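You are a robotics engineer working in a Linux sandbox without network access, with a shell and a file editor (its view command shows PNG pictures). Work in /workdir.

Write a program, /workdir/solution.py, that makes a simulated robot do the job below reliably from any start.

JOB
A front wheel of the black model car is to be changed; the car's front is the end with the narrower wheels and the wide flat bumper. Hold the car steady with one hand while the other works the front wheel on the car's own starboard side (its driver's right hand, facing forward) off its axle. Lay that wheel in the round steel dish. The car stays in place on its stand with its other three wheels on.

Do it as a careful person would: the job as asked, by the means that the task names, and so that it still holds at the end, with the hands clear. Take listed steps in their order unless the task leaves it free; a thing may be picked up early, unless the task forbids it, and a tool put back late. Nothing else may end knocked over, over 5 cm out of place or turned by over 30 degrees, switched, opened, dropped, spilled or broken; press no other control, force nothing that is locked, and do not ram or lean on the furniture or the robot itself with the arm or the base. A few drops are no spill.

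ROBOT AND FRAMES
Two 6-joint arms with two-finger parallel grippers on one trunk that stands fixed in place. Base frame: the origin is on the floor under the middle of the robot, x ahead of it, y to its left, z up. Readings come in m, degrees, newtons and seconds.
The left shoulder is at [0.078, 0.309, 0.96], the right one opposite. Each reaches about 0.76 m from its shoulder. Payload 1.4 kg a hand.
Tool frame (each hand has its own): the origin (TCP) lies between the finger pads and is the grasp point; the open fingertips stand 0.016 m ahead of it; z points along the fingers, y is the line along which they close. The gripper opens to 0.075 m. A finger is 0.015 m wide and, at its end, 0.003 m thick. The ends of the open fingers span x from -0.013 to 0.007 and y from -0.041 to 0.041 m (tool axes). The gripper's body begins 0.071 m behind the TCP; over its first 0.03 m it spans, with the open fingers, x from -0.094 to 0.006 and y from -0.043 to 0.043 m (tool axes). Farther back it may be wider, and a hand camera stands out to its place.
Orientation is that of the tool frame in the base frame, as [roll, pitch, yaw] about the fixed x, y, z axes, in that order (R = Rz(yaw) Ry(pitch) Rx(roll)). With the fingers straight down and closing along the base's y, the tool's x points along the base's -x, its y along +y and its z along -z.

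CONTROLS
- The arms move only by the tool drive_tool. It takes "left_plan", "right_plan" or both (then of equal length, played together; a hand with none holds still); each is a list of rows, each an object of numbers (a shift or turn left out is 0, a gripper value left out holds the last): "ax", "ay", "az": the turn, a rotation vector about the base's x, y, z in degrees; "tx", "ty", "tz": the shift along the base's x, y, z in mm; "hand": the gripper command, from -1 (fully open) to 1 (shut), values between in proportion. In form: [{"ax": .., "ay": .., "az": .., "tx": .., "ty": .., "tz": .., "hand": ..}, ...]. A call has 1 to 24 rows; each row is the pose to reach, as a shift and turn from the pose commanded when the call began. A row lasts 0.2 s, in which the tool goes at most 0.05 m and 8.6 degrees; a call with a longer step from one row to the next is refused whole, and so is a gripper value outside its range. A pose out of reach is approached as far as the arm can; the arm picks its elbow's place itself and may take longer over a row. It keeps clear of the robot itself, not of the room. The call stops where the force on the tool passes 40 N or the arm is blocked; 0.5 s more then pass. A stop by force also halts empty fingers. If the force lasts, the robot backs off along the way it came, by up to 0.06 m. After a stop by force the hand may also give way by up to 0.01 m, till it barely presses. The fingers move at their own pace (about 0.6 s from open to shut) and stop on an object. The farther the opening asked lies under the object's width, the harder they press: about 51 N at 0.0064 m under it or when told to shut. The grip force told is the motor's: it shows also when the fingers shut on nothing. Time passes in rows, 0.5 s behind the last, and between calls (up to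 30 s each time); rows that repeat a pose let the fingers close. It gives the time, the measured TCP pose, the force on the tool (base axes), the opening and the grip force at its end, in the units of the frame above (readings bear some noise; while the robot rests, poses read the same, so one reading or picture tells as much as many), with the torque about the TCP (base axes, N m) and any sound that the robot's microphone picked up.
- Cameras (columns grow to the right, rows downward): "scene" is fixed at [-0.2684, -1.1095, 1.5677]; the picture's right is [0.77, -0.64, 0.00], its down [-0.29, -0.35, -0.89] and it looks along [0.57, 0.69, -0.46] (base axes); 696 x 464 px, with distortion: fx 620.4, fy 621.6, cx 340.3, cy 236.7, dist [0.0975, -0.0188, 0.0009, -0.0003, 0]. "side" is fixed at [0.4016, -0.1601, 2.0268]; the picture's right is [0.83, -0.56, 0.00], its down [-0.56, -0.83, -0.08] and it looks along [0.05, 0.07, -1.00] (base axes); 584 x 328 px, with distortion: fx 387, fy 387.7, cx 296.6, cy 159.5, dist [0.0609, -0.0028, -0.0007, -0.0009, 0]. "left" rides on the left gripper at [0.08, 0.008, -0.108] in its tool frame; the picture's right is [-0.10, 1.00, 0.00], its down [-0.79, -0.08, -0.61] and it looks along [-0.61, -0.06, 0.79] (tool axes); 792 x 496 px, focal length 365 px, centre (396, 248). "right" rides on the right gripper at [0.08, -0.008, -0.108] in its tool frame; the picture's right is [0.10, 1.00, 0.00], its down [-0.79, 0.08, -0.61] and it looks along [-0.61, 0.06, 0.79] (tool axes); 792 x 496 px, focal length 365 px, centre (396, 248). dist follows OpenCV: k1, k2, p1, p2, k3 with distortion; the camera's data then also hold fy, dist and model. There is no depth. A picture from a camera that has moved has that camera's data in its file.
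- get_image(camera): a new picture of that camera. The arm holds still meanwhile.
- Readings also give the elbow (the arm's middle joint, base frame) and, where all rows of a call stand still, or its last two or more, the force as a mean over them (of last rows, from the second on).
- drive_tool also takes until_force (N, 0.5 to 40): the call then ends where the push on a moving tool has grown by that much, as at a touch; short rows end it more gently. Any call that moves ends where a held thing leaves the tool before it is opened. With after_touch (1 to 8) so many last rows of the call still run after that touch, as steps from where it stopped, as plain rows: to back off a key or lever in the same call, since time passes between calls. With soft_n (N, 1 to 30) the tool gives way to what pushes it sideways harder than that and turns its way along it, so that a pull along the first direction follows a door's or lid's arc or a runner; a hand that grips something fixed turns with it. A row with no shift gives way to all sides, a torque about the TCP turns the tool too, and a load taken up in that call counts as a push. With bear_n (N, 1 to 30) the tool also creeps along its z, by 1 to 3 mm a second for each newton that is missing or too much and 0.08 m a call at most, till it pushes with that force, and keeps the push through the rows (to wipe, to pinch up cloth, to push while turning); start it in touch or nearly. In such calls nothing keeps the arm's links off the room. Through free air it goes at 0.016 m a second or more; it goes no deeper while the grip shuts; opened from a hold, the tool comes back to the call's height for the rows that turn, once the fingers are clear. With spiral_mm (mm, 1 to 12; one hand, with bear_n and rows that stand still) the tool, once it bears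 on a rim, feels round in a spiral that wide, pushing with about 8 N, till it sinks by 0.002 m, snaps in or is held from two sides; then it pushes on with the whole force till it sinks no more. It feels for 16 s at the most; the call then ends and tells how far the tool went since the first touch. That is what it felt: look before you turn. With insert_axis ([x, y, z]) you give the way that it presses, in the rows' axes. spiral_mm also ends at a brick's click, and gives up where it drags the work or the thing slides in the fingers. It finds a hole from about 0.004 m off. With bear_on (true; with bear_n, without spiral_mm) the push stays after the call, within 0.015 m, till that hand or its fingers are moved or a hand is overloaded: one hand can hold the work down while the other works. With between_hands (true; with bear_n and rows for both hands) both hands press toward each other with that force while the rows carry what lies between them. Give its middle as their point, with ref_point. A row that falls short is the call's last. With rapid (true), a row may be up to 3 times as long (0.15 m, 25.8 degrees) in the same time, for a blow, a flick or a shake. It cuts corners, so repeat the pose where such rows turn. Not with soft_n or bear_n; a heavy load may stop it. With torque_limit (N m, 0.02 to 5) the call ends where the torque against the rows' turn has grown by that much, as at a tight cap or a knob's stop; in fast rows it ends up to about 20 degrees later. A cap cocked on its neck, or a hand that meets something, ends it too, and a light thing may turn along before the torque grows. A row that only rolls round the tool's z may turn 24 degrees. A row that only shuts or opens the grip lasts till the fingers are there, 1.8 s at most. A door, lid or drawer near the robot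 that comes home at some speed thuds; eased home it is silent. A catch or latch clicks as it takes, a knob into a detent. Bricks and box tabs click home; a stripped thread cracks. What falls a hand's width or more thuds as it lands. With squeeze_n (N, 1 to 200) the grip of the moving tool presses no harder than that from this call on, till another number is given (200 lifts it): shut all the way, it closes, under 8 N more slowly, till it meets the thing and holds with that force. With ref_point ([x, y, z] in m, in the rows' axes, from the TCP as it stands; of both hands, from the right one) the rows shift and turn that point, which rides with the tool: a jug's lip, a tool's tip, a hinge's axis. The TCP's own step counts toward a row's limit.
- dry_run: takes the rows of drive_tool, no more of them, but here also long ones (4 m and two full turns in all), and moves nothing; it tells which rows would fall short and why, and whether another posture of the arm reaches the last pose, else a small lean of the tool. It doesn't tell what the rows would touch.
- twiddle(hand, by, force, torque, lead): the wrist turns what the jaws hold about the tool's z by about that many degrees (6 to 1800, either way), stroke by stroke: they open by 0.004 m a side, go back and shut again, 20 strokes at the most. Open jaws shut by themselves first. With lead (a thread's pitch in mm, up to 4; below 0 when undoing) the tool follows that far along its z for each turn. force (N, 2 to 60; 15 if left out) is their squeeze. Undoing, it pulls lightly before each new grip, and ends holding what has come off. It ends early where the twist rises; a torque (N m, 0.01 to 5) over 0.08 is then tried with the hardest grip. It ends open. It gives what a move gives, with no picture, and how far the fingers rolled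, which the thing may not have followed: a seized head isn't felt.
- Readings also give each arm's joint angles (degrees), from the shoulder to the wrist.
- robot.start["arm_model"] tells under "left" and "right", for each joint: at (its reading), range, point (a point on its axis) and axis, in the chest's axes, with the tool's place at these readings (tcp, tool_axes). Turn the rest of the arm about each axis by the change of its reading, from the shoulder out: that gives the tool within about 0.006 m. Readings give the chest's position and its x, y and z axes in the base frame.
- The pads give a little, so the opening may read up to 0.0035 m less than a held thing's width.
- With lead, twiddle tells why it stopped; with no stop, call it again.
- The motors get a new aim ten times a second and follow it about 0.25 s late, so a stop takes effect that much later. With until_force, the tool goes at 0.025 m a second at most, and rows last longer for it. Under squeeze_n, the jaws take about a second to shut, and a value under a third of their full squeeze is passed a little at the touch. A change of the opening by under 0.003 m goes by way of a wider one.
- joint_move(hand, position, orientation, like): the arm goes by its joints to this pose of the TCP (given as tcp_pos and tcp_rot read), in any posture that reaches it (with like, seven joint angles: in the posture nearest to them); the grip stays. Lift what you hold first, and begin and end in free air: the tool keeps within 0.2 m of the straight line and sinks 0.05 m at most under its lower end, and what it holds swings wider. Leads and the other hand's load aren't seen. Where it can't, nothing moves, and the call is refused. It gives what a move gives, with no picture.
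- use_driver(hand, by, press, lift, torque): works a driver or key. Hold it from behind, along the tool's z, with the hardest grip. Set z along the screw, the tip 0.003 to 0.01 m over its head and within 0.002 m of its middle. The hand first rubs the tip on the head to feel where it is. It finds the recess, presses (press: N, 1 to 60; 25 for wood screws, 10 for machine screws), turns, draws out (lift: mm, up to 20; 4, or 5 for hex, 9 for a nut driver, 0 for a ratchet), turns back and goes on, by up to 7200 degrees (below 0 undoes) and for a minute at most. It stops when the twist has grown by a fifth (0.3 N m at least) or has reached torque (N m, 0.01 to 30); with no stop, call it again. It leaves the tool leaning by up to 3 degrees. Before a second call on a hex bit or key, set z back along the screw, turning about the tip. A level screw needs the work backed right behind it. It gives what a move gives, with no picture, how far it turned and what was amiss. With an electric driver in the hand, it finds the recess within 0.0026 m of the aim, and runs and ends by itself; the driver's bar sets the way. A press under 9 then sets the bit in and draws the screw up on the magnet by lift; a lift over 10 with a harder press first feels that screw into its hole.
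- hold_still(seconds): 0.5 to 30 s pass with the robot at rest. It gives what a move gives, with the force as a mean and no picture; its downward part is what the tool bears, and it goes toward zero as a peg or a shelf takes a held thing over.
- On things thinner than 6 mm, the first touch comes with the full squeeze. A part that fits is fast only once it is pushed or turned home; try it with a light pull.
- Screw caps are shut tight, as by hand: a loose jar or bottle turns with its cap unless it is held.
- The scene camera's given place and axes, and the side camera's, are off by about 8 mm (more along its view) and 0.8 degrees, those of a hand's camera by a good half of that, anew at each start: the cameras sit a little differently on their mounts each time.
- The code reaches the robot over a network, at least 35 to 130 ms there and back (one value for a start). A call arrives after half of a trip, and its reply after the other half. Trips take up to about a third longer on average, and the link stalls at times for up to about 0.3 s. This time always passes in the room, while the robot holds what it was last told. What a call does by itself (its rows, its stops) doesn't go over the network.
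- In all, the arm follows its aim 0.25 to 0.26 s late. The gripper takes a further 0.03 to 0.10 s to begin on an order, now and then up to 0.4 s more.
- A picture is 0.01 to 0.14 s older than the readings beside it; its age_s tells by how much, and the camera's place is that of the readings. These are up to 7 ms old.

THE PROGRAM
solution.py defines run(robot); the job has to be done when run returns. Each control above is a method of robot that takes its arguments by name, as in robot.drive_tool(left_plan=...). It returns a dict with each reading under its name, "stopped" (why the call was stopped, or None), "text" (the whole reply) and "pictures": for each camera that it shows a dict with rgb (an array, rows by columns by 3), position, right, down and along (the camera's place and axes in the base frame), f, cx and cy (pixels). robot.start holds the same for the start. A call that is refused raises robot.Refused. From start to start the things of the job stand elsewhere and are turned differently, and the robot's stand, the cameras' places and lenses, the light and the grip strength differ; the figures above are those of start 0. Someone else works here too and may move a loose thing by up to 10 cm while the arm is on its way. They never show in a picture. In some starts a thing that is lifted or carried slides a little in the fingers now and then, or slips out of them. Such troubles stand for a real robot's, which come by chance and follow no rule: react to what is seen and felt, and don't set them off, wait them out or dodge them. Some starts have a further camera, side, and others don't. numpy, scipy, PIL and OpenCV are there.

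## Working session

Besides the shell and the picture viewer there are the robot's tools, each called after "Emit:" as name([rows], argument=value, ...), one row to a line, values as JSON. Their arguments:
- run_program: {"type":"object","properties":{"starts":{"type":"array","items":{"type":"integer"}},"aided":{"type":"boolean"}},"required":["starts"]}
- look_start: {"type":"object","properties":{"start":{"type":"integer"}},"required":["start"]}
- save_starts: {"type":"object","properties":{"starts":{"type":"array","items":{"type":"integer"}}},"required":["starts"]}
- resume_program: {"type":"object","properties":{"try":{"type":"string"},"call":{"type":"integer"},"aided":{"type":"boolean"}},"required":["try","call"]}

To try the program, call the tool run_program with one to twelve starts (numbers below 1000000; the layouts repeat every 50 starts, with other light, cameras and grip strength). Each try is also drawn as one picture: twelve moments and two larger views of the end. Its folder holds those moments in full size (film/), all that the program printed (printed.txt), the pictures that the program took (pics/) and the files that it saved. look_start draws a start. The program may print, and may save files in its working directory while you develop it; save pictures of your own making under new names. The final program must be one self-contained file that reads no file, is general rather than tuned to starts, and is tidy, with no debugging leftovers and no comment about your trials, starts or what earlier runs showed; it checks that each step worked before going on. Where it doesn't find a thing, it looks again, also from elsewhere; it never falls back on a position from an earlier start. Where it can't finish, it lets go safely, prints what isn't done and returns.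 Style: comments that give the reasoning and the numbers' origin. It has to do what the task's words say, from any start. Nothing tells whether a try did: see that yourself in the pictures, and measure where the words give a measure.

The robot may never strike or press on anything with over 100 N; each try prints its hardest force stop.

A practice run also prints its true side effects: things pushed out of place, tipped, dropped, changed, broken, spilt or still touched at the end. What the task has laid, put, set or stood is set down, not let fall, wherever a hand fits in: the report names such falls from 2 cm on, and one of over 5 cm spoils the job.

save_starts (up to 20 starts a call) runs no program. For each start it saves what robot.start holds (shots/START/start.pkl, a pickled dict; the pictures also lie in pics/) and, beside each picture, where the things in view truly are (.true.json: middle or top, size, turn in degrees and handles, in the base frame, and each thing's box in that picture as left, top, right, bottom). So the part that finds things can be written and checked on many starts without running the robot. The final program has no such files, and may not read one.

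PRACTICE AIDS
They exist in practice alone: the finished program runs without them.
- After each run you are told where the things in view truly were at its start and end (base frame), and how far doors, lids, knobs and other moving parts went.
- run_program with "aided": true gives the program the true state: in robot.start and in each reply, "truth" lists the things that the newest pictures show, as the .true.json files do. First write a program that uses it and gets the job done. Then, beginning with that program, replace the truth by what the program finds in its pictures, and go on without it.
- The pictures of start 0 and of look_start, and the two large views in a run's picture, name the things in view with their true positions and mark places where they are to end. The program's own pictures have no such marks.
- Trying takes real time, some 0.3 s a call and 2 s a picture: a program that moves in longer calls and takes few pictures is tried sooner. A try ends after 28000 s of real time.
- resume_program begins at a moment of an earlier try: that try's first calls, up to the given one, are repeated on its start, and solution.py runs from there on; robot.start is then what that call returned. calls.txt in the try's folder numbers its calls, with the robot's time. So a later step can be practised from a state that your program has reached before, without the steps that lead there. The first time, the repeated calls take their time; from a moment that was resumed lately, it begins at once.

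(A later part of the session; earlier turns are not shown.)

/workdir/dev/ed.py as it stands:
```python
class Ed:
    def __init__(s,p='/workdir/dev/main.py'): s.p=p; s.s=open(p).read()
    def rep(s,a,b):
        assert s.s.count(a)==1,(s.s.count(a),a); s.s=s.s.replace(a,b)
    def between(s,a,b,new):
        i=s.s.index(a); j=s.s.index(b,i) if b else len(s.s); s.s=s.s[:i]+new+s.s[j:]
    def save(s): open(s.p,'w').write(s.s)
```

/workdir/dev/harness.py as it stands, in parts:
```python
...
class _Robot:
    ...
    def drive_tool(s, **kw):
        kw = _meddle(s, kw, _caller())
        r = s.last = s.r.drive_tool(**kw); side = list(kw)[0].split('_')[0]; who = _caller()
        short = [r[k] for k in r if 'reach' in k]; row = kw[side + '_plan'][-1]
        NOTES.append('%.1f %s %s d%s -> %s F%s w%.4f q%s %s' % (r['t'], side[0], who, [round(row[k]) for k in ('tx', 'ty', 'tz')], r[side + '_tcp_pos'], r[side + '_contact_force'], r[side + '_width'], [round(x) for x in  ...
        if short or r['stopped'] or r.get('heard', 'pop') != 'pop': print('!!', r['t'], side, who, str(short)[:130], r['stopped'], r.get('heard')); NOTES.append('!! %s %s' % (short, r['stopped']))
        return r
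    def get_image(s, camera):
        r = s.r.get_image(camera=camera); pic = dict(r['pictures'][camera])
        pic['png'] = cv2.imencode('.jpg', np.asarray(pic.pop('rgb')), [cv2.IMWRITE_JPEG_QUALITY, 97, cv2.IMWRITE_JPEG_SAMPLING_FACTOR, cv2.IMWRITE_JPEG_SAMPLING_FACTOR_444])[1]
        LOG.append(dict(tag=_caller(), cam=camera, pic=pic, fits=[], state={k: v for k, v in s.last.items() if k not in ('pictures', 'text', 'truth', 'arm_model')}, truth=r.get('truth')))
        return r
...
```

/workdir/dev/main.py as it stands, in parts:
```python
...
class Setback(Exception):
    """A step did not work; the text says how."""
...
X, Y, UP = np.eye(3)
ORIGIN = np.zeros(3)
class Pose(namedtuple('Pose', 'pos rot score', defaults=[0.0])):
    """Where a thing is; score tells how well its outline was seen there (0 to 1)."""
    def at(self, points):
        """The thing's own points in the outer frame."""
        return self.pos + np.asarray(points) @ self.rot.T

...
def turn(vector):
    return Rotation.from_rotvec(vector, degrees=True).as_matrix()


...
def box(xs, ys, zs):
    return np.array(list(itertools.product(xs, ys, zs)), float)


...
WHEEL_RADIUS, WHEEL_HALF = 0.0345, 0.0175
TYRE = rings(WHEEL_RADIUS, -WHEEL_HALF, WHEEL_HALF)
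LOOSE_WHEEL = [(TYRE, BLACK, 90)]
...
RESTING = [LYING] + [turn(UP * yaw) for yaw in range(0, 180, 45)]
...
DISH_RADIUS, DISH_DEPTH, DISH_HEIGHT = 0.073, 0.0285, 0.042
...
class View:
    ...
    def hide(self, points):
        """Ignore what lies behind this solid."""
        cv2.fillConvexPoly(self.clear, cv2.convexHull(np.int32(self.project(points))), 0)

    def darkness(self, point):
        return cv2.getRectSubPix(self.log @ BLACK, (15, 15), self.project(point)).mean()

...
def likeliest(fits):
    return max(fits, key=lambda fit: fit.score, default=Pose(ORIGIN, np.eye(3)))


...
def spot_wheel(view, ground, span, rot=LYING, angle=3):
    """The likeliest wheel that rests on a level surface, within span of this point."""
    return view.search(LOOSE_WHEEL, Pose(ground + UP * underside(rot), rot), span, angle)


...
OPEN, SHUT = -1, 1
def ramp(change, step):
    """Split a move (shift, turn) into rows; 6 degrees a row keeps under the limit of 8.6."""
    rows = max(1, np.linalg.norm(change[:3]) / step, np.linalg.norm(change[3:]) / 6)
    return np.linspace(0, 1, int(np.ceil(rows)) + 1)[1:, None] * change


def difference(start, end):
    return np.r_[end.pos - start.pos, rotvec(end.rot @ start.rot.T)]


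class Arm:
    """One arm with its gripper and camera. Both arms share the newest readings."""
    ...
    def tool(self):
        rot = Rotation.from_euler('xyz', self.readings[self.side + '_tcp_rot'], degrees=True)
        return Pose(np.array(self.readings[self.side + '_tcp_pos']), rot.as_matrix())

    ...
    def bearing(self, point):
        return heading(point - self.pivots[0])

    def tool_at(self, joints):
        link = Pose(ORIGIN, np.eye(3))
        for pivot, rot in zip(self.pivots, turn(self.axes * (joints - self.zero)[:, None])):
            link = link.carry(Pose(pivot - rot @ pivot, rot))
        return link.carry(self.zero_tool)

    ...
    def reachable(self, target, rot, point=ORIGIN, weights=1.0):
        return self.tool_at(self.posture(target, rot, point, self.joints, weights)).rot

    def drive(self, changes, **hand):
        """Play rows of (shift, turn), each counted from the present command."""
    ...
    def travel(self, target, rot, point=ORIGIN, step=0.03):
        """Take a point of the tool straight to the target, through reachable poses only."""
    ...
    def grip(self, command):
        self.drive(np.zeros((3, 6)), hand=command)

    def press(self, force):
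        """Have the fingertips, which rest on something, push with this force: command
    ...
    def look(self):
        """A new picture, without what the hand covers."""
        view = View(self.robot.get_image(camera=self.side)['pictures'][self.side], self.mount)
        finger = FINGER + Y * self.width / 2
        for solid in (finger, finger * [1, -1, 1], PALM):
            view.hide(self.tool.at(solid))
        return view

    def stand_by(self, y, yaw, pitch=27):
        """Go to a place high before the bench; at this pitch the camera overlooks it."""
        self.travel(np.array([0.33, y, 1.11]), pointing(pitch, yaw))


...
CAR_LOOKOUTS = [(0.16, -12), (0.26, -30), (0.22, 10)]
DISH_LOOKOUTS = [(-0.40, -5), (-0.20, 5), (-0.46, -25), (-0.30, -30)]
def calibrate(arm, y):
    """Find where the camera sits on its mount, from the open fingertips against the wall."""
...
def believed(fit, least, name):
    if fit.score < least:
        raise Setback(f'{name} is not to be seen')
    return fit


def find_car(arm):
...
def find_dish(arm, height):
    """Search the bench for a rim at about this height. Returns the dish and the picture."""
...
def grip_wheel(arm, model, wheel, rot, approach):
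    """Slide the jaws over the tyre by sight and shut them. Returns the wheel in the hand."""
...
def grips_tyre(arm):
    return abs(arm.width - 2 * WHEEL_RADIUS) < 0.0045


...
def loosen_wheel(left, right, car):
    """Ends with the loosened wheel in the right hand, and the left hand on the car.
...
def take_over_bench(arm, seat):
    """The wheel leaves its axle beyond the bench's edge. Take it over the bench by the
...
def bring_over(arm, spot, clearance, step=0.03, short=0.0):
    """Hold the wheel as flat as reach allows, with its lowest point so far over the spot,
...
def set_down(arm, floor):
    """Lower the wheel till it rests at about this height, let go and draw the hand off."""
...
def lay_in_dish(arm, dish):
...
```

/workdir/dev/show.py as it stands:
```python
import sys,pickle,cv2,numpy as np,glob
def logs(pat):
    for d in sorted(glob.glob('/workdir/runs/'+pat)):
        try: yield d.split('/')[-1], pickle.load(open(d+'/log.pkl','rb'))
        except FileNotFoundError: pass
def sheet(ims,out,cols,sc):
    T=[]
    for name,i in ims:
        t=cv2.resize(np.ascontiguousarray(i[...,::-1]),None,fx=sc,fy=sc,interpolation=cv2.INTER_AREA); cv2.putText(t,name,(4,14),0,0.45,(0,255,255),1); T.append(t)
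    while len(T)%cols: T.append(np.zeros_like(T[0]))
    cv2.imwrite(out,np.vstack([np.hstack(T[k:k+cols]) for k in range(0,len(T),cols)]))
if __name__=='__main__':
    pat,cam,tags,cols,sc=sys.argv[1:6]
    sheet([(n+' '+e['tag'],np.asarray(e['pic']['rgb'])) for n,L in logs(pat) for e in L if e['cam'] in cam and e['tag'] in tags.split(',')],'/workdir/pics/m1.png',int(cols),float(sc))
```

View /workdir/pics/m1.png

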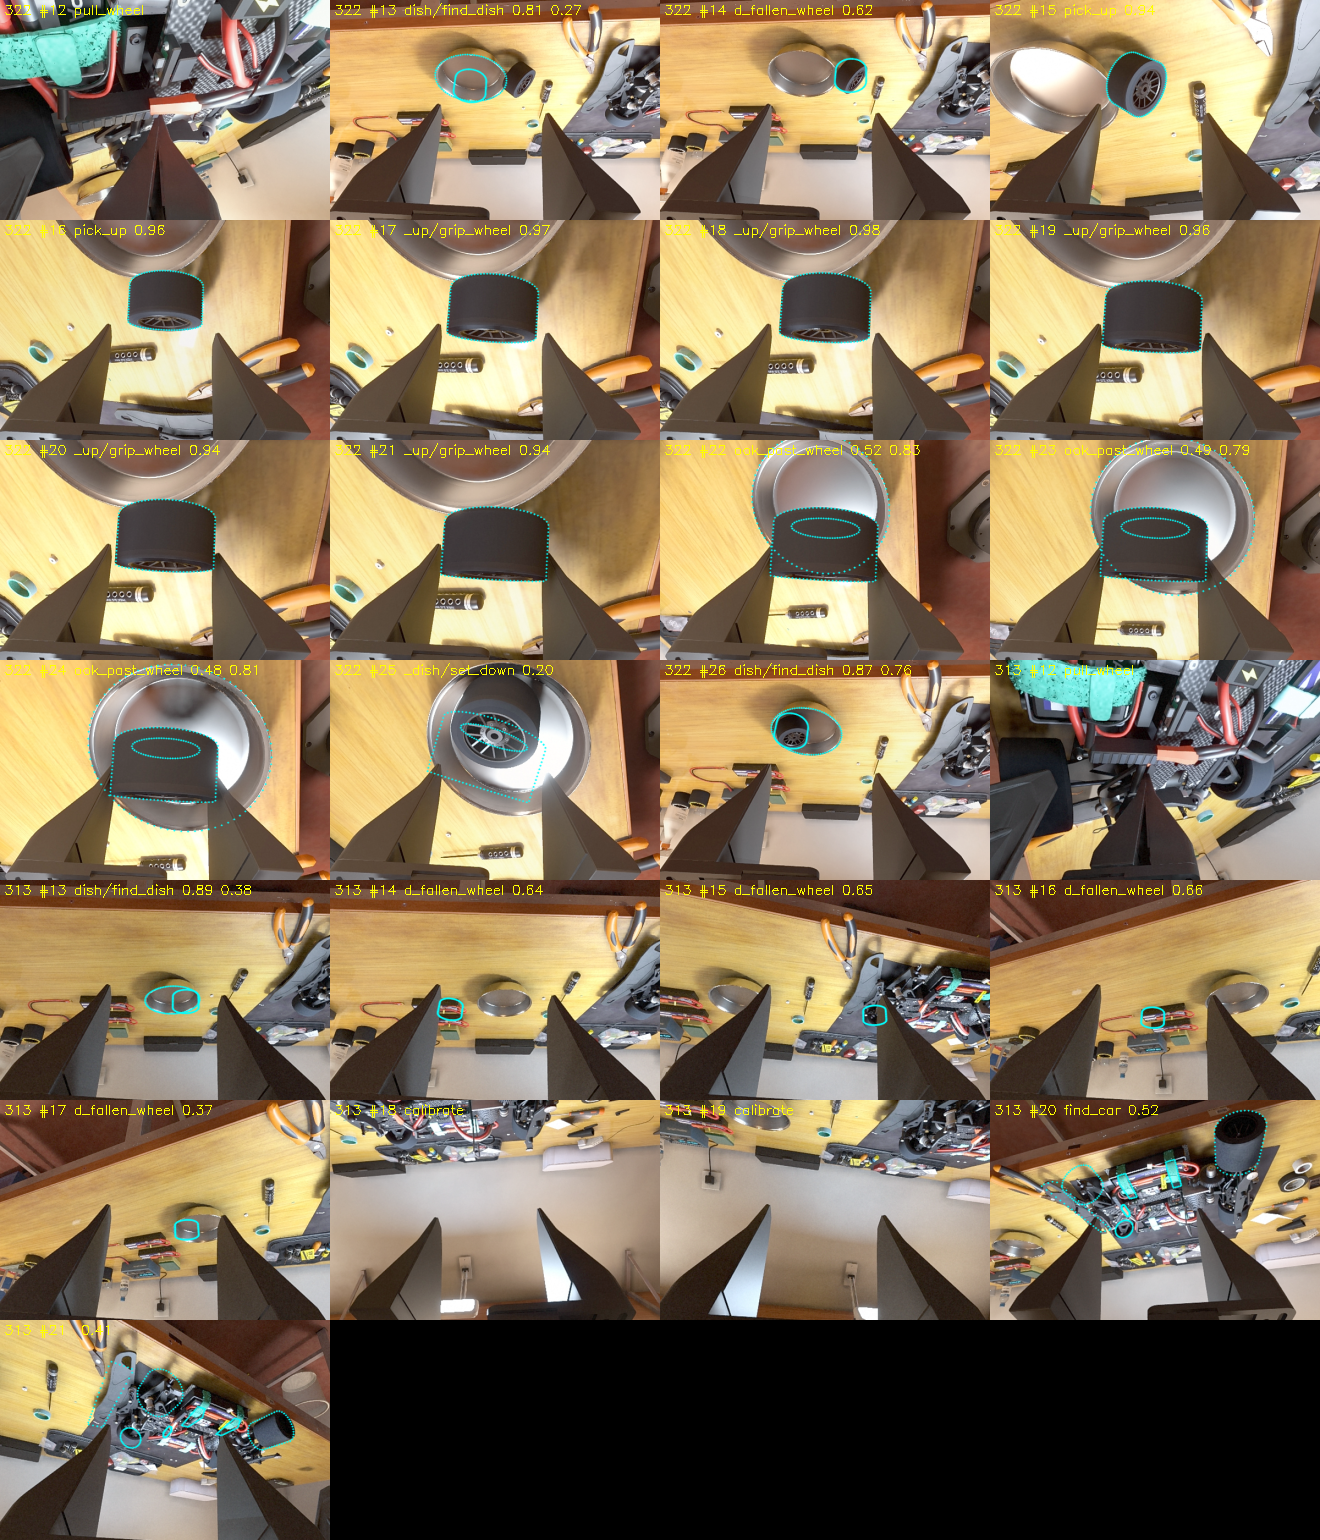

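```bash
cd /workdir && for d in runs/04[012]_*; do echo $d; grep "pull_wheel\|take_over" $d/notes.txt | grep -v '^    ' | tail -4 | sed -E 's/ q\[[^]]*\]//' | cut -c1-170; done; ls runs/042_start313 runs/042_start313/film; cat runs/042_start313/calls.txt | sed -n 38,52p | cut -c1-200
```

```text
runs/040_start302
55.7 r pull_wheel/nudge d[-5, 0, 0] -> [0.4077, -0.1013, 0.894] F[1.2, 0.3, -0.3] w0.0688 pop L[0.4985, -0.0589, 0.9213]
57.2 r take_over_bench/travel d[-31, 0, 9] -> [0.3789, -0.1011, 0.9037] F[3.5, 1.6, -4.5] w0.0688  L[0.4988, -0.059, 0.9212]
58.5 r take_over_bench/travel d[4, -35, 34] -> [0.379, -0.1396, 0.9325] F[-1.0, 1.2, -4.5] w0.0688  L[0.4993, -0.0592, 0.9213]
61.5 r take_over_bench/travel d[147, -112, 19] -> [0.5269, -0.2516, 0.9609] F[-13.5, 1.4, -4.8] w0.0688  L[0.4999, -0.0594, 0.9214]
runs/040_start305
50.9 r pull_wheel/nudge d[-5, 0, 0] -> [0.5072, -0.0475, 0.9111] F[5.3, 2.7, -1.2] w0.0691 pop L[0.5973, -0.0193, 0.9274]
52.4 r take_over_bench/travel d[-37, -3, 4] -> [0.4662, -0.0537, 0.9026] F[3.0, 2.7, -1.2] w0.0691  L[0.5975, -0.0194, 0.9274]
53.7 r take_over_bench/travel d[10, -31, 47] -> [0.472, -0.0835, 0.9481] F[-0.3, 0.6, -4.6] w0.0691  L[0.5979, -0.0195, 0.9274]
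55.9 r take_over_bench/travel d[146, -116, 15] -> [0.6244, -0.1986, 0.9799] F[-12.8, 0.1, -5.3] w0.0691  L[0.5983, -0.0197, 0.9274]
runs/040_start311
50.6 r pull_wheel/nudge d[-5, 0, 0] -> [0.5055, -0.0466, 0.9145] F[3.7, 1.3, -0.2] w0.0692 pop L[0.5919, -0.017, 0.9213]
52.1 r take_over_bench/travel d[-37, -4, 4] -> [0.465, -0.0525, 0.9069] F[5.6, 2.7, -0.7] w0.0692  L[0.5923, -0.0169, 0.9213]
53.4 r take_over_bench/travel d[10, -32, 45] -> [0.4724, -0.0841, 0.9508] F[0.3, 0.5, -2.2] w0.0692  L[0.5926, -0.017, 0.9213]
55.5 r take_over_bench/travel d[146, -111, 12] -> [0.6223, -0.1952, 0.9804] F[-13.9, -0.5, -5.2] w0.0692  L[0.593, -0.0173, 0.9215]
runs/040_start312
55.3 r pull_wheel/nudge d[-5, 0, 0] -> [0.4603, -0.046, 0.9094] F[3.9, 1.3, 0.3] w0.0697 pop L[0.5482, -0.0151, 0.9281]
56.9 r take_over_bench/travel d[-39, 0, 4] -> [0.4181, -0.0487, 0.905] F[2.7, 1.7, 0.2] w0.0697  L[0.5485, -0.0153, 0.9282]
58.2 r take_over_bench/travel d[7, -33, 43] -> [0.4214, -0.0825, 0.9449] F[0.9, 0.9, -4.4] w0.0697  L[0.5487, -0.0154, 0.9283]
61.0 r take_over_bench/travel d[142, -119, 17] -> [0.5662, -0.2015, 0.9721] F[-15.0, 0.0, -5.0] w0.0697  L[0.5492, -0.0159, 0.9282]
runs/041_start313
51.5 r pull_wheel/nudge d[-5, 0, 0] -> [0.4545, 0.0069, 0.9149] F[3.8, 1.5, 0.7] w0.0687 pop L[0.5473, 0.0283, 0.9285]
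53.0 r take_over_bench/travel d[-37, -2, 4] -> [0.4142, 0.003, 0.9095] F[3.4, 3.3, -0.7] w0.0687  L[0.5475, 0.0282, 0.9285]
54.2 r take_over_bench/travel d[8, -33, 44] -> [0.4182, -0.0297, 0.9512] F[1.8, 1.0, -2.9] w0.0685  L[0.5479, 0.0281, 0.9286]
56.8 r take_over_bench/travel d[143, -119, 16] -> [0.5662, -0.1468, 0.9828] F[-7.8, -0.9, -2.3] w0.0685  L[0.5483, 0.0279, 0.9286]
runs/041_start317
50.4 r pull_wheel/nudge d[-5, 0, 0] -> [0.4619, -0.0476, 0.9036] F[3.4, 1.2, 0.2] w0.0684 pop L[0.5424, -0.0217, 0.9293]
51.8 r take_over_bench/travel d[-36, -4, 4] -> [0.4215, -0.0536, 0.8989] F[0.4, -0.5, 0.5] w0.0684  L[0.5427, -0.0218, 0.9294]
53.1 r take_over_bench/travel d[11, -33, 44] -> [0.4297, -0.0869, 0.9406] F[-3.0, -1.1, -2.2] w0.0684  L[0.5429, -0.022, 0.9295]
55.5 r take_over_bench/travel d[150, -107, 16] -> [0.5803, -0.1921, 0.9677] F[-12.8, -0.6, -4.4] w0.0684  L[0.5434, -0.0222, 0.9295]
runs/041_start319
50.1 r pull_wheel/nudge d[-5, 0, 0] -> [0.4633, -0.0489, 0.8984] F[3.8, 1.6, 0.8] w0.0689 pop L[0.5446, -0.0237, 0.9308]
51.6 r take_over_bench/travel d[-38, -3, 4] -> [0.4203, -0.0535, 0.8938] F[3.3, 0.6, -0.1] w0.0689  L[0.5449, -0.0237, 0.9309]
53.0 r take_over_bench/travel d[10, -33, 44] -> [0.4282, -0.0874, 0.9382] F[-1.1, 0.8, -4.1] w0.0689  L[0.545, -0.0238, 0.9309]
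55.3 r take_over_bench/travel d[145, -113, 15] -> [0.5743, -0.1991, 0.9631] F[-14.7, -0.3, -5.4] w0.0689  L[0.5455, -0.024, 0.9309]
runs/041_start321
50.9 r pull_wheel/nudge d[-5, 0, 0] -> [0.5146, 0.0023, 0.9002] F[4.1, 1.5, -0.2] w0.0686 pop L[0.5914, 0.0328, 0.9245]
52.4 r take_over_bench/travel d[-37, -3, 4] -> [0.4747, -0.0028, 0.8905] F[3.2, 2.2, 0.4] w0.0686  L[0.5919, 0.0327, 0.9246]
53.7 r take_over_bench/travel d[9, -33, 49] -> [0.4802, -0.0346, 0.94] F[0.8, 2.4, -3.5] w0.0686  L[0.5921, 0.0326, 0.9247]
55.9 r take_over_bench/travel d[146, -114, 11] -> [0.6297, -0.1468, 0.9669] F[-10.6, -0.6, -2.4] w0.0686  L[0.5925, 0.0323, 0.9249]
runs/041_start322
54.5 r pull_wheel/nudge d[-5, 0, 0] -> [0.4665, -0.1009, 0.8855] F[2.3, -0.4, -0.4] w0.0686 pop L[0.5482, -0.0818, 0.9429]
56.1 r take_over_bench/travel d[-34, -2, 6] -> [0.4309, -0.1047, 0.8881] F[2.4, 1.2, -1.6] w0.0686  L[0.5484, -0.0819, 0.943]
57.4 r take_over_bench/travel d[7, -33, 39] -> [0.4348, -0.1387, 0.9225] F[-0.5, 0.4, -3.6] w0.0686  L[0.5486, -0.0819, 0.943]
59.8 r take_over_bench/travel d[146, -112, 17] -> [0.582, -0.2475, 0.9491] F[-13.0, 0.7, -4.2] w0.0686  L[0.549, -0.0823, 0.9431]
runs/041_start325
51.9 r pull_wheel/nudge d[-5, 0, 0] -> [0.3961, 0.006, 0.9075] F[2.1, 0.8, 0.7] w0.0687 pop L[0.4975, 0.0331, 0.928]
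53.4 r take_over_bench/travel d[-29, -2, 9] -> [0.3692, 0.0039, 0.9157] F[2.6, 2.7, -4.1] w0.0687  L[0.4981, 0.0331, 0.9281]
54.6 r take_over_bench/travel d[4, -35, 35] -> [0.3698, -0.0332, 0.9481] F[0.1, 1.4, -2.8] w0.0687  L[0.4984, 0.033, 0.9281]
57.5 r take_over_bench/travel d[147, -114, 18] -> [0.5183, -0.1452, 0.973] F[-12.5, -1.8, -5.8] w0.0687  L[0.4989, 0.0328, 0.9281]
runs/041_start341
47.6 r pull_wheel/nudge d[-5, 0, 0] -> [0.5168, -0.0997, 0.8909] F[3.5, 0.0, -0.7] w0.0686 pop L[0.595, -0.0601, 0.9144]
49.0 r take_over_bench/travel d[-37, -4, 4] -> [0.4752, -0.1062, 0.8848] F[4.9, 1.4, -1.0] w0.0686  L[0.5954, -0.06, 0.9143]
50.3 r take_over_bench/travel d[12, -32, 46] -> [0.4836, -0.1387, 0.9278] F[-0.8, -0.3, -5.0] w0.0686  L[0.5957, -0.0601, 0.9143]
52.5 r take_over_bench/travel d[149, -107, 16] -> [0.6399, -0.2441, 0.961] F[-2.3, 0.6, 0.5] w0.0686  L[0.5962, -0.0607, 0.9144]
runs/041_start347
55.5 r pull_wheel/nudge d[-5, 0, 0] -> [0.5131, -0.0489, 0.9038] F[3.5, 1.5, 0.8] w0.0685 pop L[0.5962, -0.0149, 0.9241]
57.0 r take_over_bench/travel d[-38, -2, 4] -> [0.471, -0.053, 0.8954] F[2.6, 2.1, -1.0] w0.0685  L[0.5965, -0.0151, 0.9241]
58.4 r take_over_bench/travel d[10, -32, 48] -> [0.478, -0.0851, 0.9417] F[-1.1, 0.3, -5.5] w0.0685  L[0.5968, -0.0155, 0.9239]
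60.6 r take_over_bench/travel d[143, -117, 14] -> [0.6235, -0.2001, 0.9675] F[-12.2, -0.7, -3.2] w0.0685  L[0.5973, -0.0156, 0.9239]
runs/042_start313
49.4 r pull_wheel/nudge d[-5, 0, 0] -> [0.4607, 0.0074, 0.9174] F[7.4, 2.9, 0.2] w0.0687  L[0.5458, 0.0277, 0.928]
50.1 r pull_wheel/nudge d[-5, 0, 0] -> [0.4534, 0.0068, 0.9164] F[2.7, 2.2, 0.0] w0.0687 pop L[0.546, 0.0277, 0.9277]
51.6 r take_over_bench/travel d[-38, -2, 4] -> [0.4131, 0.0033, 0.9108] F[3.2, 2.4, 0.2] w0.0687  L[0.5463, 0.0276, 0.9278]
53.7 r take_over_bench/travel d[7, -34, 44] -> [0.4178, -0.0297, 0.9552] F[-0.4, 0.1, 0.1] w0.0000 thud, thud L[0.5469, 0.0271, 0.9335]
runs/042_start317
50.5 r pull_wheel/nudge d[-5, 0, 0] -> [0.461, -0.047, 0.9029] F[3.4, 0.9, -0.5] w0.0684 pop L[0.5421, -0.0226, 0.9296]
52.0 r take_over_bench/travel d[-37, -4, 4] -> [0.4208, -0.0536, 0.8976] F[5.2, 3.6, -0.1] w0.0684  L[0.5424, -0.0227, 0.9297]
53.3 r take_over_bench/travel d[11, -32, 45] -> [0.4282, -0.0863, 0.9411] F[0.6, 2.3, -4.7] w0.0684  L[0.5428, -0.0227, 0.9296]
55.6 r take_over_bench/travel d[151, -107, 15] -> [0.5801, -0.1919, 0.9685] F[-9.7, 0.0, -2.9] w0.0684  L[0.5432, -0.0228, 0.9296]
runs/042_start319
51.5 r pull_wheel/nudge d[-5, 0, 0] -> [0.463, -0.0491, 0.8987] F[5.0, 1.6, -0.4] w0.0689 pop L[0.5447, -0.024, 0.9307]
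52.9 r take_over_bench/travel d[-37, -3, 4] -> [0.4221, -0.0538, 0.8939] F[4.3, 0.7, 0.5] w0.0689  L[0.545, -0.0241, 0.9307]
54.2 r take_over_bench/travel d[10, -33, 44] -> [0.429, -0.086, 0.9388] F[2.2, 2.2, -3.2] w0.0689  L[0.5452, -0.0241, 0.9307]
56.5 r take_over_bench/travel d[145, -115, 13] -> [0.5748, -0.2004, 0.9619] F[-11.0, -0.2, -3.9] w0.0689  L[0.5457, -0.0242, 0.9307]
runs/042_start321
49.5 r pull_wheel/nudge d[-5, 0, 0] -> [0.5195, 0.0034, 0.8998] F[5.5, 3.7, 0.3] w0.0686 pop L[0.5919, 0.0317, 0.925]
51.2 r take_over_bench/travel d[-42, -4, 4] -> [0.4743, -0.0053, 0.8904] F[3.1, 2.2, 0.2] w0.0686  L[0.5922, 0.0314, 0.925]
52.5 r take_over_bench/travel d[10, -30, 48] -> [0.4805, -0.0337, 0.9381] F[-0.7, -0.2, -3.7] w0.0686  L[0.5925, 0.0313, 0.925]
54.7 r take_over_bench/travel d[147, -114, 13] -> [0.6291, -0.1466, 0.9639] F[-15.0, -1.3, -3.6] w0.0686  L[0.593, 0.0314, 0.925]
runs/042_start322
52.2 r pull_wheel/nudge d[-5, 0, 0] -> [0.4663, -0.0992, 0.8868] F[3.6, 1.6, 0.1] w0.0691 pop L[0.5475, -0.0796, 0.9429]
53.7 r take_over_bench/travel d[-36, -1, 4] -> [0.4263, -0.1033, 0.8824] F[2.6, 1.3, 0.2] w0.0691  L[0.5477, -0.0797, 0.943]
55.0 r take_over_bench/travel d[8, -32, 44] -> [0.4324, -0.1349, 0.9241] F[0.9, 1.2, -4.1] w0.0691  L[0.5479, -0.0798, 0.9431]
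57.4 r take_over_bench/travel d[140, -119, 17] -> [0.5749, -0.2518, 0.9522] F[-6.1, 1.0, -1.3] w0.0691  L[0.5483, -0.0799, 0.9429]
runs/042_start325
51.7 r pull_wheel/nudge d[-5, 0, 0] -> [0.4038, 0.0068, 0.9117] F[3.2, 1.7, -0.7] w0.0689 pop L[0.4966, 0.0326, 0.9278]
53.2 r take_over_bench/travel d[-35, -3, 4] -> [0.3668, 0.003, 0.9117] F[2.5, 2.6, -2.3] w0.0689  L[0.4969, 0.0325, 0.9278]
54.5 r take_over_bench/travel d[7, -34, 39] -> [0.3689, -0.0331, 0.9452] F[1.3, 4.0, -4.2] w0.0689  L[0.4971, 0.032, 0.9277]
57.4 r take_over_bench/travel d[149, -113, 20] -> [0.5238, -0.144, 0.9772] F[-12.6, -1.8, -5.3] w0.0689  L[0.4977, 0.0319, 0.9279]
runs/042_start341
49.0 r pull_wheel/nudge d[-5, 0, 0] -> [0.5174, -0.1005, 0.8919] F[3.4, 0.3, 0.8] w0.0689 pop L[0.5951, -0.0586, 0.9145]
50.6 r take_over_bench/travel d[-37, -4, 4] -> [0.4775, -0.1075, 0.8877] F[3.2, 2.1, -1.8] w0.0689  L[0.5955, -0.059, 0.9143]
52.0 r take_over_bench/travel d[11, -31, 43] -> [0.4869, -0.1387, 0.9276] F[-1.7, 1.3, -5.1] w0.0689  L[0.5959, -0.0591, 0.9143]
54.1 r take_over_bench/travel d[147, -108, 16] -> [0.6321, -0.2453, 0.9564] F[-12.5, 0.4, -3.6] w0.0689  L[0.5966, -0.0592, 0.9143]
runs/042_start347
50.2 r pull_wheel/nudge d[-5, 0, 0] -> [0.5171, -0.0476, 0.9031] F[4.9, 2.3, -0.3] w0.0686 pop L[0.5949, -0.0164, 0.9244]
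52.0 r take_over_bench/travel d[-42, -2, 4] -> [0.47, -0.052, 0.8954] F[2.4, 0.7, -1.0] w0.0686  L[0.5951, -0.0164, 0.9244]
53.2 r take_over_bench/travel d[10, -33, 46] -> [0.4786, -0.0846, 0.9404] F[-0.6, -0.2, -5.3] w0.0686  L[0.5953, -0.0165, 0.9244]
55.7 r take_over_bench/travel d[141, -117, 13] -> [0.6229, -0.2003, 0.9657] F[-13.7, -0.4, -4.3] w0.0686  L[0.596, -0.0169, 0.9243]
runs/042_start313:
calls.txt
film
film.png
log.pkl
notes.txt
pics
printed.txt
solution.py

runs/042_start313/film:
00_0s.png
01_19s.png
02_32s.png
03_49s.png
04_66s.png
05_79s.png
06_97s.png
07_111s.png
08_138s.png
09_165s.png
10_186s.png
11_210s.png
38 47.8 s get_image
39 48.6 s drive_tool
40 49.4 s drive_tool
41 50.1 s drive_tool
42 51.6 s drive_tool
43 53.7 s drive_tool
44 55.3 s drive_tool
45 56.5 s drive_tool
46 58.6 s drive_tool
47 60.6 s drive_tool
48 62.0 s drive_tool
49 63.5 s drive_tool
50 66.2 s drive_tool
51 69.8 s drive_tool
52 69.8 s get_image
```

```bash
cd /workdir && sed -n 44,54p runs/042_start313/notes.txt | cut -c1-200; cat > solution.py <<'E'
import cv2, numpy as np
def run(robot):
    def snap(tag):
        for c in ('left','right','side','scene'):
            try:
                p=robot.get_image(camera=c)['pictures'][c]
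                cv2.imwrite(f'z_{tag}_{c}.png',np.asarray(p['rgb'])[:,:,::-1])
            except Exception as e: print(e)
    snap(0)
    for i in (1,2):
        r=robot.drive_tool(right_plan=[dict(tx=2,ty=-11,tz=15,ay=5)])
        print(r['right_tcp_pos'],r['right_contact_force'],r['right_width'],r['left_tcp_pos'],r['stopped'])
        snap(i)
E
```

```text
!! [] stopped in row 3 (right hand): the held thing left the tool; the commanded pose is now the measured one
55.3 r withdraw/grip d[0, 0, 0] -> [0.4178, -0.0297, 0.9553] F[0.2, 0.6, 0.0] w0.0750 q[44, 4, 0, 130, -13, 121, 54] thud
!! [] None
56.5 r withdraw/back_out/travel d[-14, 35, -38] -> [0.4063, 0.0057, 0.9237] F[1.6, -0.5, 4.5] w0.0750 q[53, 18, 0, 139, -51, 133, 46] 
58.6 r withdraw/back_out/travel d[-9, 2, 129] -> [0.3971, 0.0056, 1.0401] F[0.0, -1.5, -3.2] w0.0750 q[54, -1, 0, 126, -17, 134, 46] 
60.6 l withdraw/back_out/press d[18, -16, 70] -> [0.5654, 0.012, 0.9921] F[10.9, -5.7, 3.1] w0.0000 q[33, 43, 0, 51, 44, 92, -36] 
62.0 l withdraw/back_out/travel d[-35, 16, 12] -> [0.532, 0.0294, 1.0182] F[3.0, -0.4, 2.4] w0.0000 q[33, 44, 0, 40, 62, 92, -36] 
63.5 l withdraw/back_out/travel d[-30, 15, 56] -> [0.5014, 0.0428, 1.0601] F[-5.9, 4.2, -5.0] w0.0000 q[34, 38, 0, 40, 69, 92, -36] 
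66.2 l withdraw/stand_by/travel d[-171, 117, 50] -> [0.3316, 0.1568, 1.1169] F[4.5, -3.5, 6.0] w0.0000 q[30, 0, 0, 74, 80, 98, 16] 
69.8 r wheel_in_dish/find_dish/stand_by/travel d[-67, -406, 69] -> [0.3283, -0.3986, 1.1165] F[-3.8, 2.6, -5.3] w0.0750 q[-23, -5, 0, 78, 80, 82, -16] 
    #13 wheel_in_dish/find_dish DISH [ 0.6939 -0.3849  0.9103] 0.89 d[97. 37.  0.] r[-2.2 -1.   0. ]
```

Emit:
resume_program(try="042_start313", call=42, aided=true)

```text
start 313: the program ran to its end; ended at 54 s after 14 calls; force stops 0; side effects: car is still touched; wheel front right is still touched; picture: runs/043_start313/film.png
truly, at the start (base frame, m): model car middle [0.584, 0.119, 0.936], turned -90.0 degrees; right front axle middle [0.472, 0.003, 0.896], turned to -0.0 degrees (shut 0.0, open 360.0); steel parts dish middle [0.697, -0.356, 0.871], turned 75.0 degrees; pack A connector middle [0.493, 0.134, 0.907], turned to -0.0 degrees (shut 0.0, open 40.0); right rear battery strap middle [0.493, 0.183, 0.896], turned -90.0 degrees; right battery plug middle [0.494, 0.11, 0.907], turned 3.0 degrees; rear wheel middle [0.462, 0.294, 0.901], turned -86.0 degrees; battery pack middle [0.488, 0.148, 0.9], turned -87.0 degrees; right front battery strap middle [0.499, 0.09, 0.895], turned -90.0 degrees; black battery lead middle [0.5, 0.079, 0.909]; pinion gear middle [0.523, 0.218, 0.91], turned to -0.0 degrees (shut 0.0, open 360.0); front wheel middle [0.478, 0.003, 0.896], turned -86.0 degrees; spur gear middle [0.518, 0.251, 0.906], turned to 0.0 degrees (shut 0.0, open 360.0); pliers middle [0.496, -0.127, 0.857], turned -153.0 degrees; right steering knuckle middle [0.484, 0.003, 0.896], turned to 0.0 degrees (shut -14.0, open 14.0);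 pliers handle middle [0.489, -0.158, 0.858], turned to 0.0 degrees (shut 0.0, open 32.0)
truly, at the end (base frame, m): model car middle [0.586, 0.119, 0.936], turned -90.0 degrees; right front axle middle [0.474, 0.001, 0.896], turned to -0.3 degrees (shut 0.0, open 360.0); steel parts dish middle [0.697, -0.356, 0.871], turned 75.0 degrees; front wheel middle [0.427, -0.022, 0.914], turned -86.0 degrees; car power switch middle [0.541, 0.086, 0.915], slid to 0.0 (shut 0.0, open 0.004); black battery lead middle [0.502, 0.078, 0.909]; red battery lead middle [0.496, 0.078, 0.907]; right steering knuckle middle [0.486, 0.002, 0.896], turned to -0.4 degrees (shut -14.0, open 14.0); right front battery strap middle [0.5, 0.089, 0.895], turned -90.0 degrees; right body post middle [0.538, -0.046, 0.909], turned to -0.0 degrees (shut -90.0, open 90.0); body clip middle [0.534, -0.047, 0.914], turned -65.0 degrees; right battery plug middle [0.496, 0.108, 0.907], turned 4.0 degrees; body clip middle [0.627, -0.037, 0.914], turned -144.0 degrees; car stand middle [0.573, 0.118, 0.863], turned -90.0 degrees; left body post middle [0.629, -0.041, 0.909], turned to 0.0 degrees (shut -90.0, open 90.0); pack A connector middle [0.494, 0.133, 0.907], turned to -0.0 degrees (shut 0.0, open 40.0)
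truly, parts that move: right front axle turns from 0 (shut) to 360 (open) degrees: -0 at the start, -0.3 to 0.1 on the way, -0.3 at the end; pack A connector turns from 0 (shut) to 40 (open) degrees: -0 at the start, -0 to -0 on the way, -0 at the end; pinion gear turns from 0 (shut) to 360 (open) degrees: -0 at the start, -0 to -0 on the way, -0 at the end; spur gear turns from 0 (shut) to 360 (open) degrees: 0 at the start, 0 to 0 on the way, 0 at the end; right steering knuckle turns from -14 (shut) to 14 (open) degrees: 0 at the start, -0.4 to 0 on the way, -0.4 at the end; pliers handle turns from 0 (shut) to 32 (open) degrees: 0 at the start, 0 to 0 on the way, 0 at the end; cooling fan turns from 0 (shut) to 360 (open) degrees: 0 at the start, 0 to 0 on the way, -0 at the end; right body post turns from -90 (shut) to 90 (open) degrees: -0 at the start, -0 to -0 on the way, -0 at the end
[0.4117, -0.0083, 0.9238] [0.0, 2.1, -3.1] 0.0699 [0.5465, 0.0276, 0.9279] None
[0.4143, -0.02, 0.9404] [0.0, 0.9, -3.1] 0.0685 [0.5467, 0.0275, 0.9278] None
```

```bash
cd /workdir && cp dev/main.py solution.py && python - <<'E'
import sys,cv2,glob,numpy as np
sys.path.insert(0,'dev')
from show import sheet
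ims=[]
for c in ('left','right'):
    for i in range(3):
        ims.append((f'{i} {c}',np.ascontiguousarray(cv2.imread(f'runs/043_start313/z_{i}_{c}.png')[:,:,::-1])))
sheet(ims,'pics/m1.png',3,0.7)
print(glob.glob('runs/043_start313/z_*'))
E
```

```text
['runs/043_start313/z_1_scene.png', 'runs/043_start313/z_2_left.png', 'runs/043_start313/z_0_side.png', 'runs/043_start313/z_0_scene.png', 'runs/043_start313/z_0_left.png', 'runs/043_start313/z_1_side.png', 'runs/043_start313/z_2_side.png', 'runs/043_start313/z_2_scene.png', 'runs/043_start313/z_1_right.png', 'runs/043_start313/z_2_right.png', 'runs/043_start313/z_1_left.png', 'runs/043_start313/z_0_right.png']
```

View /workdir/pics/m1.png

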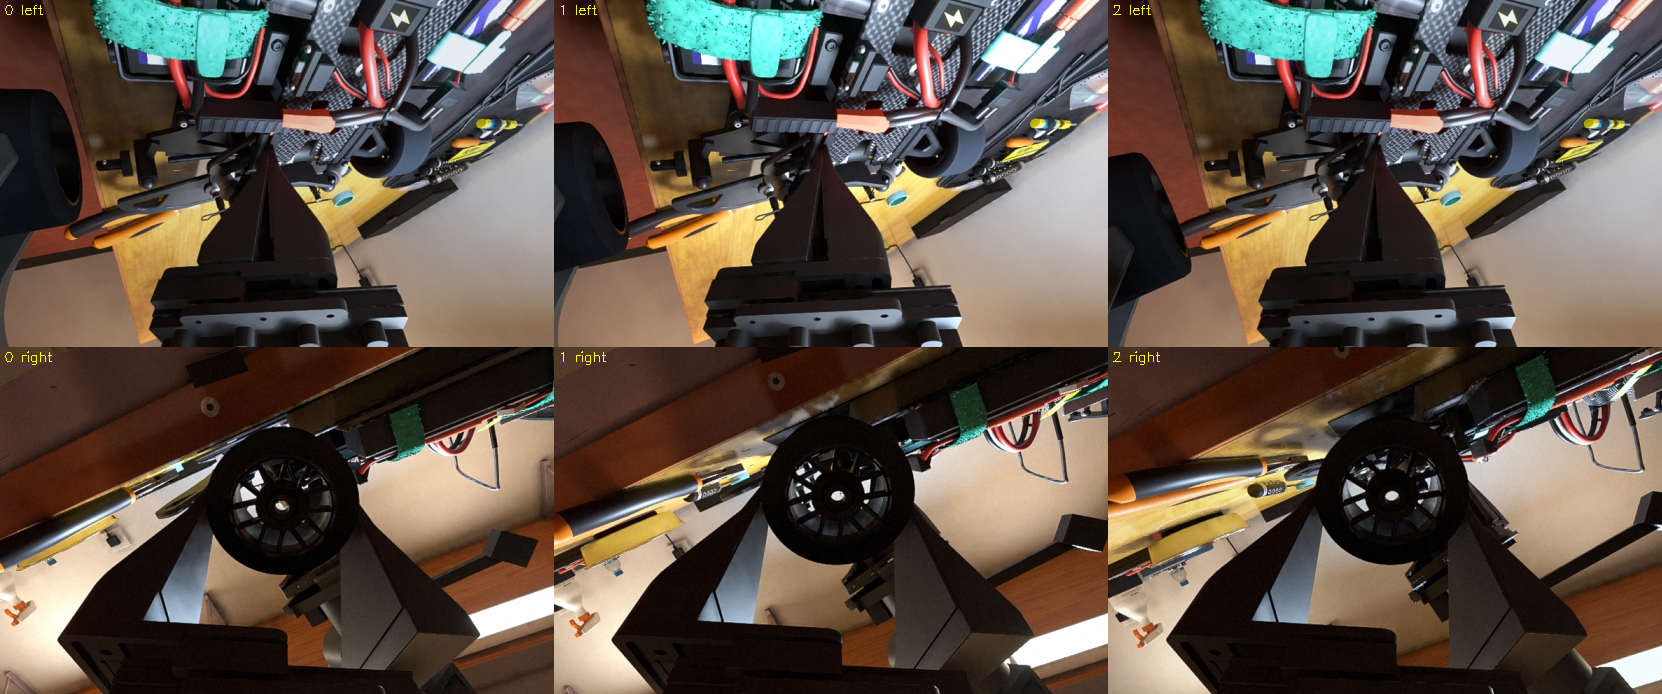

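```bash
cd /workdir && python - <<'E'
import sys; sys.path.insert(0,'dev')
from ed import Ed
e=Ed()
# shared leans
e.rep('''    """One arm with its gripper and camera. Both arms share the newest readings."""

    def __init__(self, robot, side, readings):
        self.robot, self.side, self.readings = robot, side, readings
''','''    """One arm with its gripper and camera. Both arms share the newest readings, and the
    leans: for each hand that presses on something, how far its command lies beyond it."""

    def __init__(self, robot, side, readings, leans):
        self.robot, self.side, self.readings, self.leans = robot, side, readings, leans
''')
e.rep('''        self.lean = np.zeros(6)  # how far the command lies beyond what the hand presses on
''','')
e.rep('''            self.lean = np.zeros(6)  # a stop puts the command back on the tool
''','''            self.leans.clear()  # a stop puts both hands' commands back on their tools
''')
e.rep('''        before, self.lean = self.lean, difference(self.tool_at(joints), self.tool_at(joints + give))
        self.drive(ramp(self.lean - before, 0.012))

    def back_out(self):
        if self.lean.any():
            self.press(ORIGIN)
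''','''        lean = difference(self.tool_at(joints), self.tool_at(joints + give))
        self.drive(ramp(lean - self.leans.get(self.side, 0), 0.012))
        self.leans[self.side] = lean

    def back_out(self):
        if self.side in self.leans:
            self.drive(ramp(-self.leans.pop(self.side), 0.012))
''')
# car body
e.rep('''# Where to hold: near''','''# All of the car behind its bumper, down to the bench.
CHASSIS = box((0.01, 0.23), (-0.06, 0.36), (-0.046, 0.03))
# Where to hold: near''')
e.rep('''# Scores from which a fit is believed; true fits score about half as much again.
CAR_SEEN, WHEEL_SEEN, WHEEL_IN_HAND, LOOSE_WHEEL_SEEN, DISH_SEEN = 0.32, 0.38, 0.5, 0.5, 0.58
''','''# Scores from which a fit is believed. They are lower where black parts lie behind the
# thing, so that less of its outline shows.
CAR_SEEN, WHEEL_SEEN, WHEEL_IN_HAND = 0.32, 0.38, 0.5
DISH_SEEN, LOOSE_WHEEL_SEEN, LOOSE_WHEEL_NEAR = 0.58, 0.5, 0.62
''')
e.between('def find_fallen_wheel','# ------------------------------------------------------------------- the job','''def look_past_car(arm, seat):
    """A picture with the car hidden: its black parts are easily taken for a wheel."""
    view = arm.look()
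    view.hide(seat.at(CHASSIS))
    return view


def spot_fallen_wheels(arm, dish, seat, earlier):
    """Yield what looks like a wheel on the bench and was not there in the earlier view:
    spare tyres lie there too. From afar, a standing wheel looks like a lying one."""
    for y, yaw in DISH_LOOKOUTS:
        arm.stand_by(y, yaw)
        view = look_past_car(arm, seat)
        ahead = np.r_[arm.tool.pos[:2], dish.pos[2] - DISH_HEIGHT] + turn(UP * yaw) @ X * 0.25
        for _ in range(3):
            wheel = spot_wheel(view, ahead, (0.2, 0.25, 0.015))
            view.hide(wheel.at(TYRE * 1.3))
            darker = view.darkness(wheel.pos) - earlier.darkness(wheel.pos) > 1.5
            # The dish was empty, but as it mirrors dark things, it need not have been bright.
            on_dish = level_distance(wheel, dish) < DISH_RADIUS
            if wheel.score > LOOSE_WHEEL_SEEN and (darker or on_dish):
                yield wheel


def pick_up(arm, wheel, bench, seat):
    """Take a loose wheel from above, with the jaws across a diameter.
    Returns False if it proves to be no wheel."""
    # Two looks, with the wheel at these places of the tool frame, well inside the picture.
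    for ahead in ([-0.03, 0, 0.15], [0, 0, 0.085]):
        reach = arm.reachable(wheel.pos, pointing(15, arm.bearing(wheel.pos)))
        approach = reach @ UP
        across = np.cross(approach, wheel.rot @ X)
        across *= np.copysign(1 / np.linalg.norm(across), across @ reach @ Y)
        rot = np.column_stack([np.cross(across, approach), across, approach])
        arm.travel(wheel.pos, rot, ahead)
        view, ground = look_past_car(arm, seat), np.r_[wheel.pos[:2], bench]
        # It may also lean on something, so the fits are free to tilt.
        wheel = likeliest(spot_wheel(view, ground, (0.06, 0.06, 0.015), way, 15) for way in RESTING)
        if wheel.score < LOOSE_WHEEL_NEAR:
            return False
    arm.way_out = [Pose(wheel.pos - approach * 0.03 + UP * 0.06, rot)]
    arm.held = grip_wheel(arm, LOOSE_WHEEL, wheel, rot, approach)
    return True


''')
e.rep('''def pointing(pitch''','''def level_distance(one, other):
    return np.linalg.norm((one.pos - other.pos)[:2])


def pointing(pitch''')
e.rep("if np.linalg.norm((dish.pos - expected.pos)[:2]) < 0.04:","if level_distance(dish, expected) < 0.04:")
e.between('class Job:','def run(robot)','''class Job:
    """What has been found and done so far, so that a new attempt goes on from there."""

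    def __init__(self, robot):
        shared = dict(robot.start), {}
        self.left, self.right = Arm(robot, 'left', *shared), Arm(robot, 'right', *shared)
        self.dish = None
        self.first_view = None  # the bench before the wheel came off
        self.seat = None        # where the wheel sat, once it is off

    @property
    def wheel_off(self):
        return self.seat is not None

    def attempt(self):
        """Returns only when the wheel is seen in the dish, with both hands clear."""
        self.withdraw()
        if self.right.held is None:
            if self.wheel_off and self.wheel_in_dish():
                return
            self.fetch_wheel()
            self.withdraw()
        lay_in_dish(self.right, self.dish)
        self.withdraw()
        if not self.wheel_in_dish():
            raise Setback('the wheel is not in the dish')

    def fetch_wheel(self):
        left, right = self.left, self.right
        if self.wheel_off:
            for wheel in spot_fallen_wheels(right, self.dish, self.seat, self.first_view):
                if pick_up(right, wheel, self.dish.pos[2] - DISH_HEIGHT, self.seat):
                    return
        # A wheel that slipped out early may still hang on its axle.
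        calibrate(left, 0.2)
        calibrate(right, -0.2)
        car = find_car(left)
        if not self.wheel_off:
            # The rim is about as high as the axle.
            self.dish, self.first_view = find_dish(right, car.pos[2])
        self.seat = loosen_wheel(left, right, car)
        take_over_bench(right, self.seat)

    def wheel_in_dish(self):
        self.dish, view = find_dish(self.right, self.dish.pos[2])
        wheel = spot_wheel(view, self.dish.pos - UP * DISH_DEPTH, (0.03, 0.03, 0.008))
        inside = level_distance(wheel, self.dish) < DISH_RADIUS - WHEEL_RADIUS
        return wheel.score > LOOSE_WHEEL_SEEN and inside

    def withdraw(self):
        """Take both hands back into free air; the right one keeps a wheel that is off."""
        left, right = self.left, self.right
        if right.held is None or not grips_tyre(right):
            right.held = None
            right.grip(OPEN)
            right.back_out()
        if left.way_out:
            left.back_out()
            left.stand_by(*CAR_LOOKOUTS[0])
        right.back_out()

    def give_up(self):
        """Put a held wheel down where the dish was last seen: if the dish has gone from
        there, it has left the bench free."""
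        self.withdraw()
        if self.right.held is not None:
            bring_over(self.right, self.dish.pos, 0.02)
            set_down(self.right, self.dish.pos[2] - DISH_HEIGHT)
            self.withdraw()
        self.right.stand_by(*DISH_LOOKOUTS[0])


''')
e.save()
E
grep -h "wheel_in_dish/find_dish LOOSE" runs/04[01]_*/notes.txt runs/038_*/notes.txt | awk '{print}' | sed -E 's/.*\] (0\.[0-9]+) d\[([^]]*)\].*/\1 \2/' | tr '\n' ';'
cat > dev/drop.py <<'E'

def _meddle(s, kw, who):
    dish = [t for t in s.start['truth'] if 'dish' in t['name']][0]
    key = int(round(dish['centre'][0] * 1000))
    where, frac = min({697: (0, 0.35), 688: (0, 0.5), 655: (0, 0.65), 679: (0, 0.8), 578: (0, 1.0), 567: (1, 0.35), 553: (1, 0.7), 474: (1, 0.7)}.items(), key=lambda kv: abs(kv[0] - key))[1]
    rows = kw.get('right_plan', [])
    if ['take_over_bench', 'sight_dish/bring_over'][where] in who and (len(rows) > 8 if where else rows[-1]['tx'] > 100) and not hasattr(s, 'dropped'):
        s.dropped = True
        k = int(round(len(rows) * frac)); print('drop', where, 'at', k, 'of', len(rows))
        s.r.drive_tool(right_plan=rows[:k] + [dict(rows[k - 1], hand=-1)] * 4)
        return dict(right_plan=[dict(tx=0, ty=0, tz=0, hand=1)] * 4)
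    return kw
E
grep -n "def _caller" -A5 dev/harness.py | head -3; head -5 runs/042_start317/printed.txt; cat dev/main.py dev/harness.py dev/drop.py > solution.py
```

```text
0.59   5.  -2. -10.;0.80 -2. -2.  8.;0.75 1. 0. 7.;0.73 1. 5. 7.;0.86 2. 1. 9.;0.85 6. 3. 6.;0.66 0. 3. 6.;0.72 2. 2. 7.;0.72 4. 2. 8.;0.65  15.   2. -15.;0.80 -1.  6.  8.;0.86 14.  1.  2.;0.63  3. -3. -8.;0.75  3. -4.  9.;0.76 -0. -3.  8.;0.81 -2. -3.  8.;0.64  0. -2. -7.;0.73  1. -3.  9.;0.67 -2. -5. -8.;0.36 28.  1.  6.;0.36 29. -1.  6.;0.35 27. -0.  8.;0.35 28.  1.  6.;0.37 28. -1.  6.;0.36 28.  1.  6.;0.36 28. -1.  6.;0.36 28. -2.  6.;0.64  1. -2.  7.;0.70  14.  -5. -13.;0.75 -4. -0.  7.;8:def _caller():
9-    f = sys._getframe(2); names = []
10-    while f and f.f_code.co_name != 'run': names.append(f.f_code.co_name); f = f.f_back
The starboard front wheel is off the car and lies in the dish.
```

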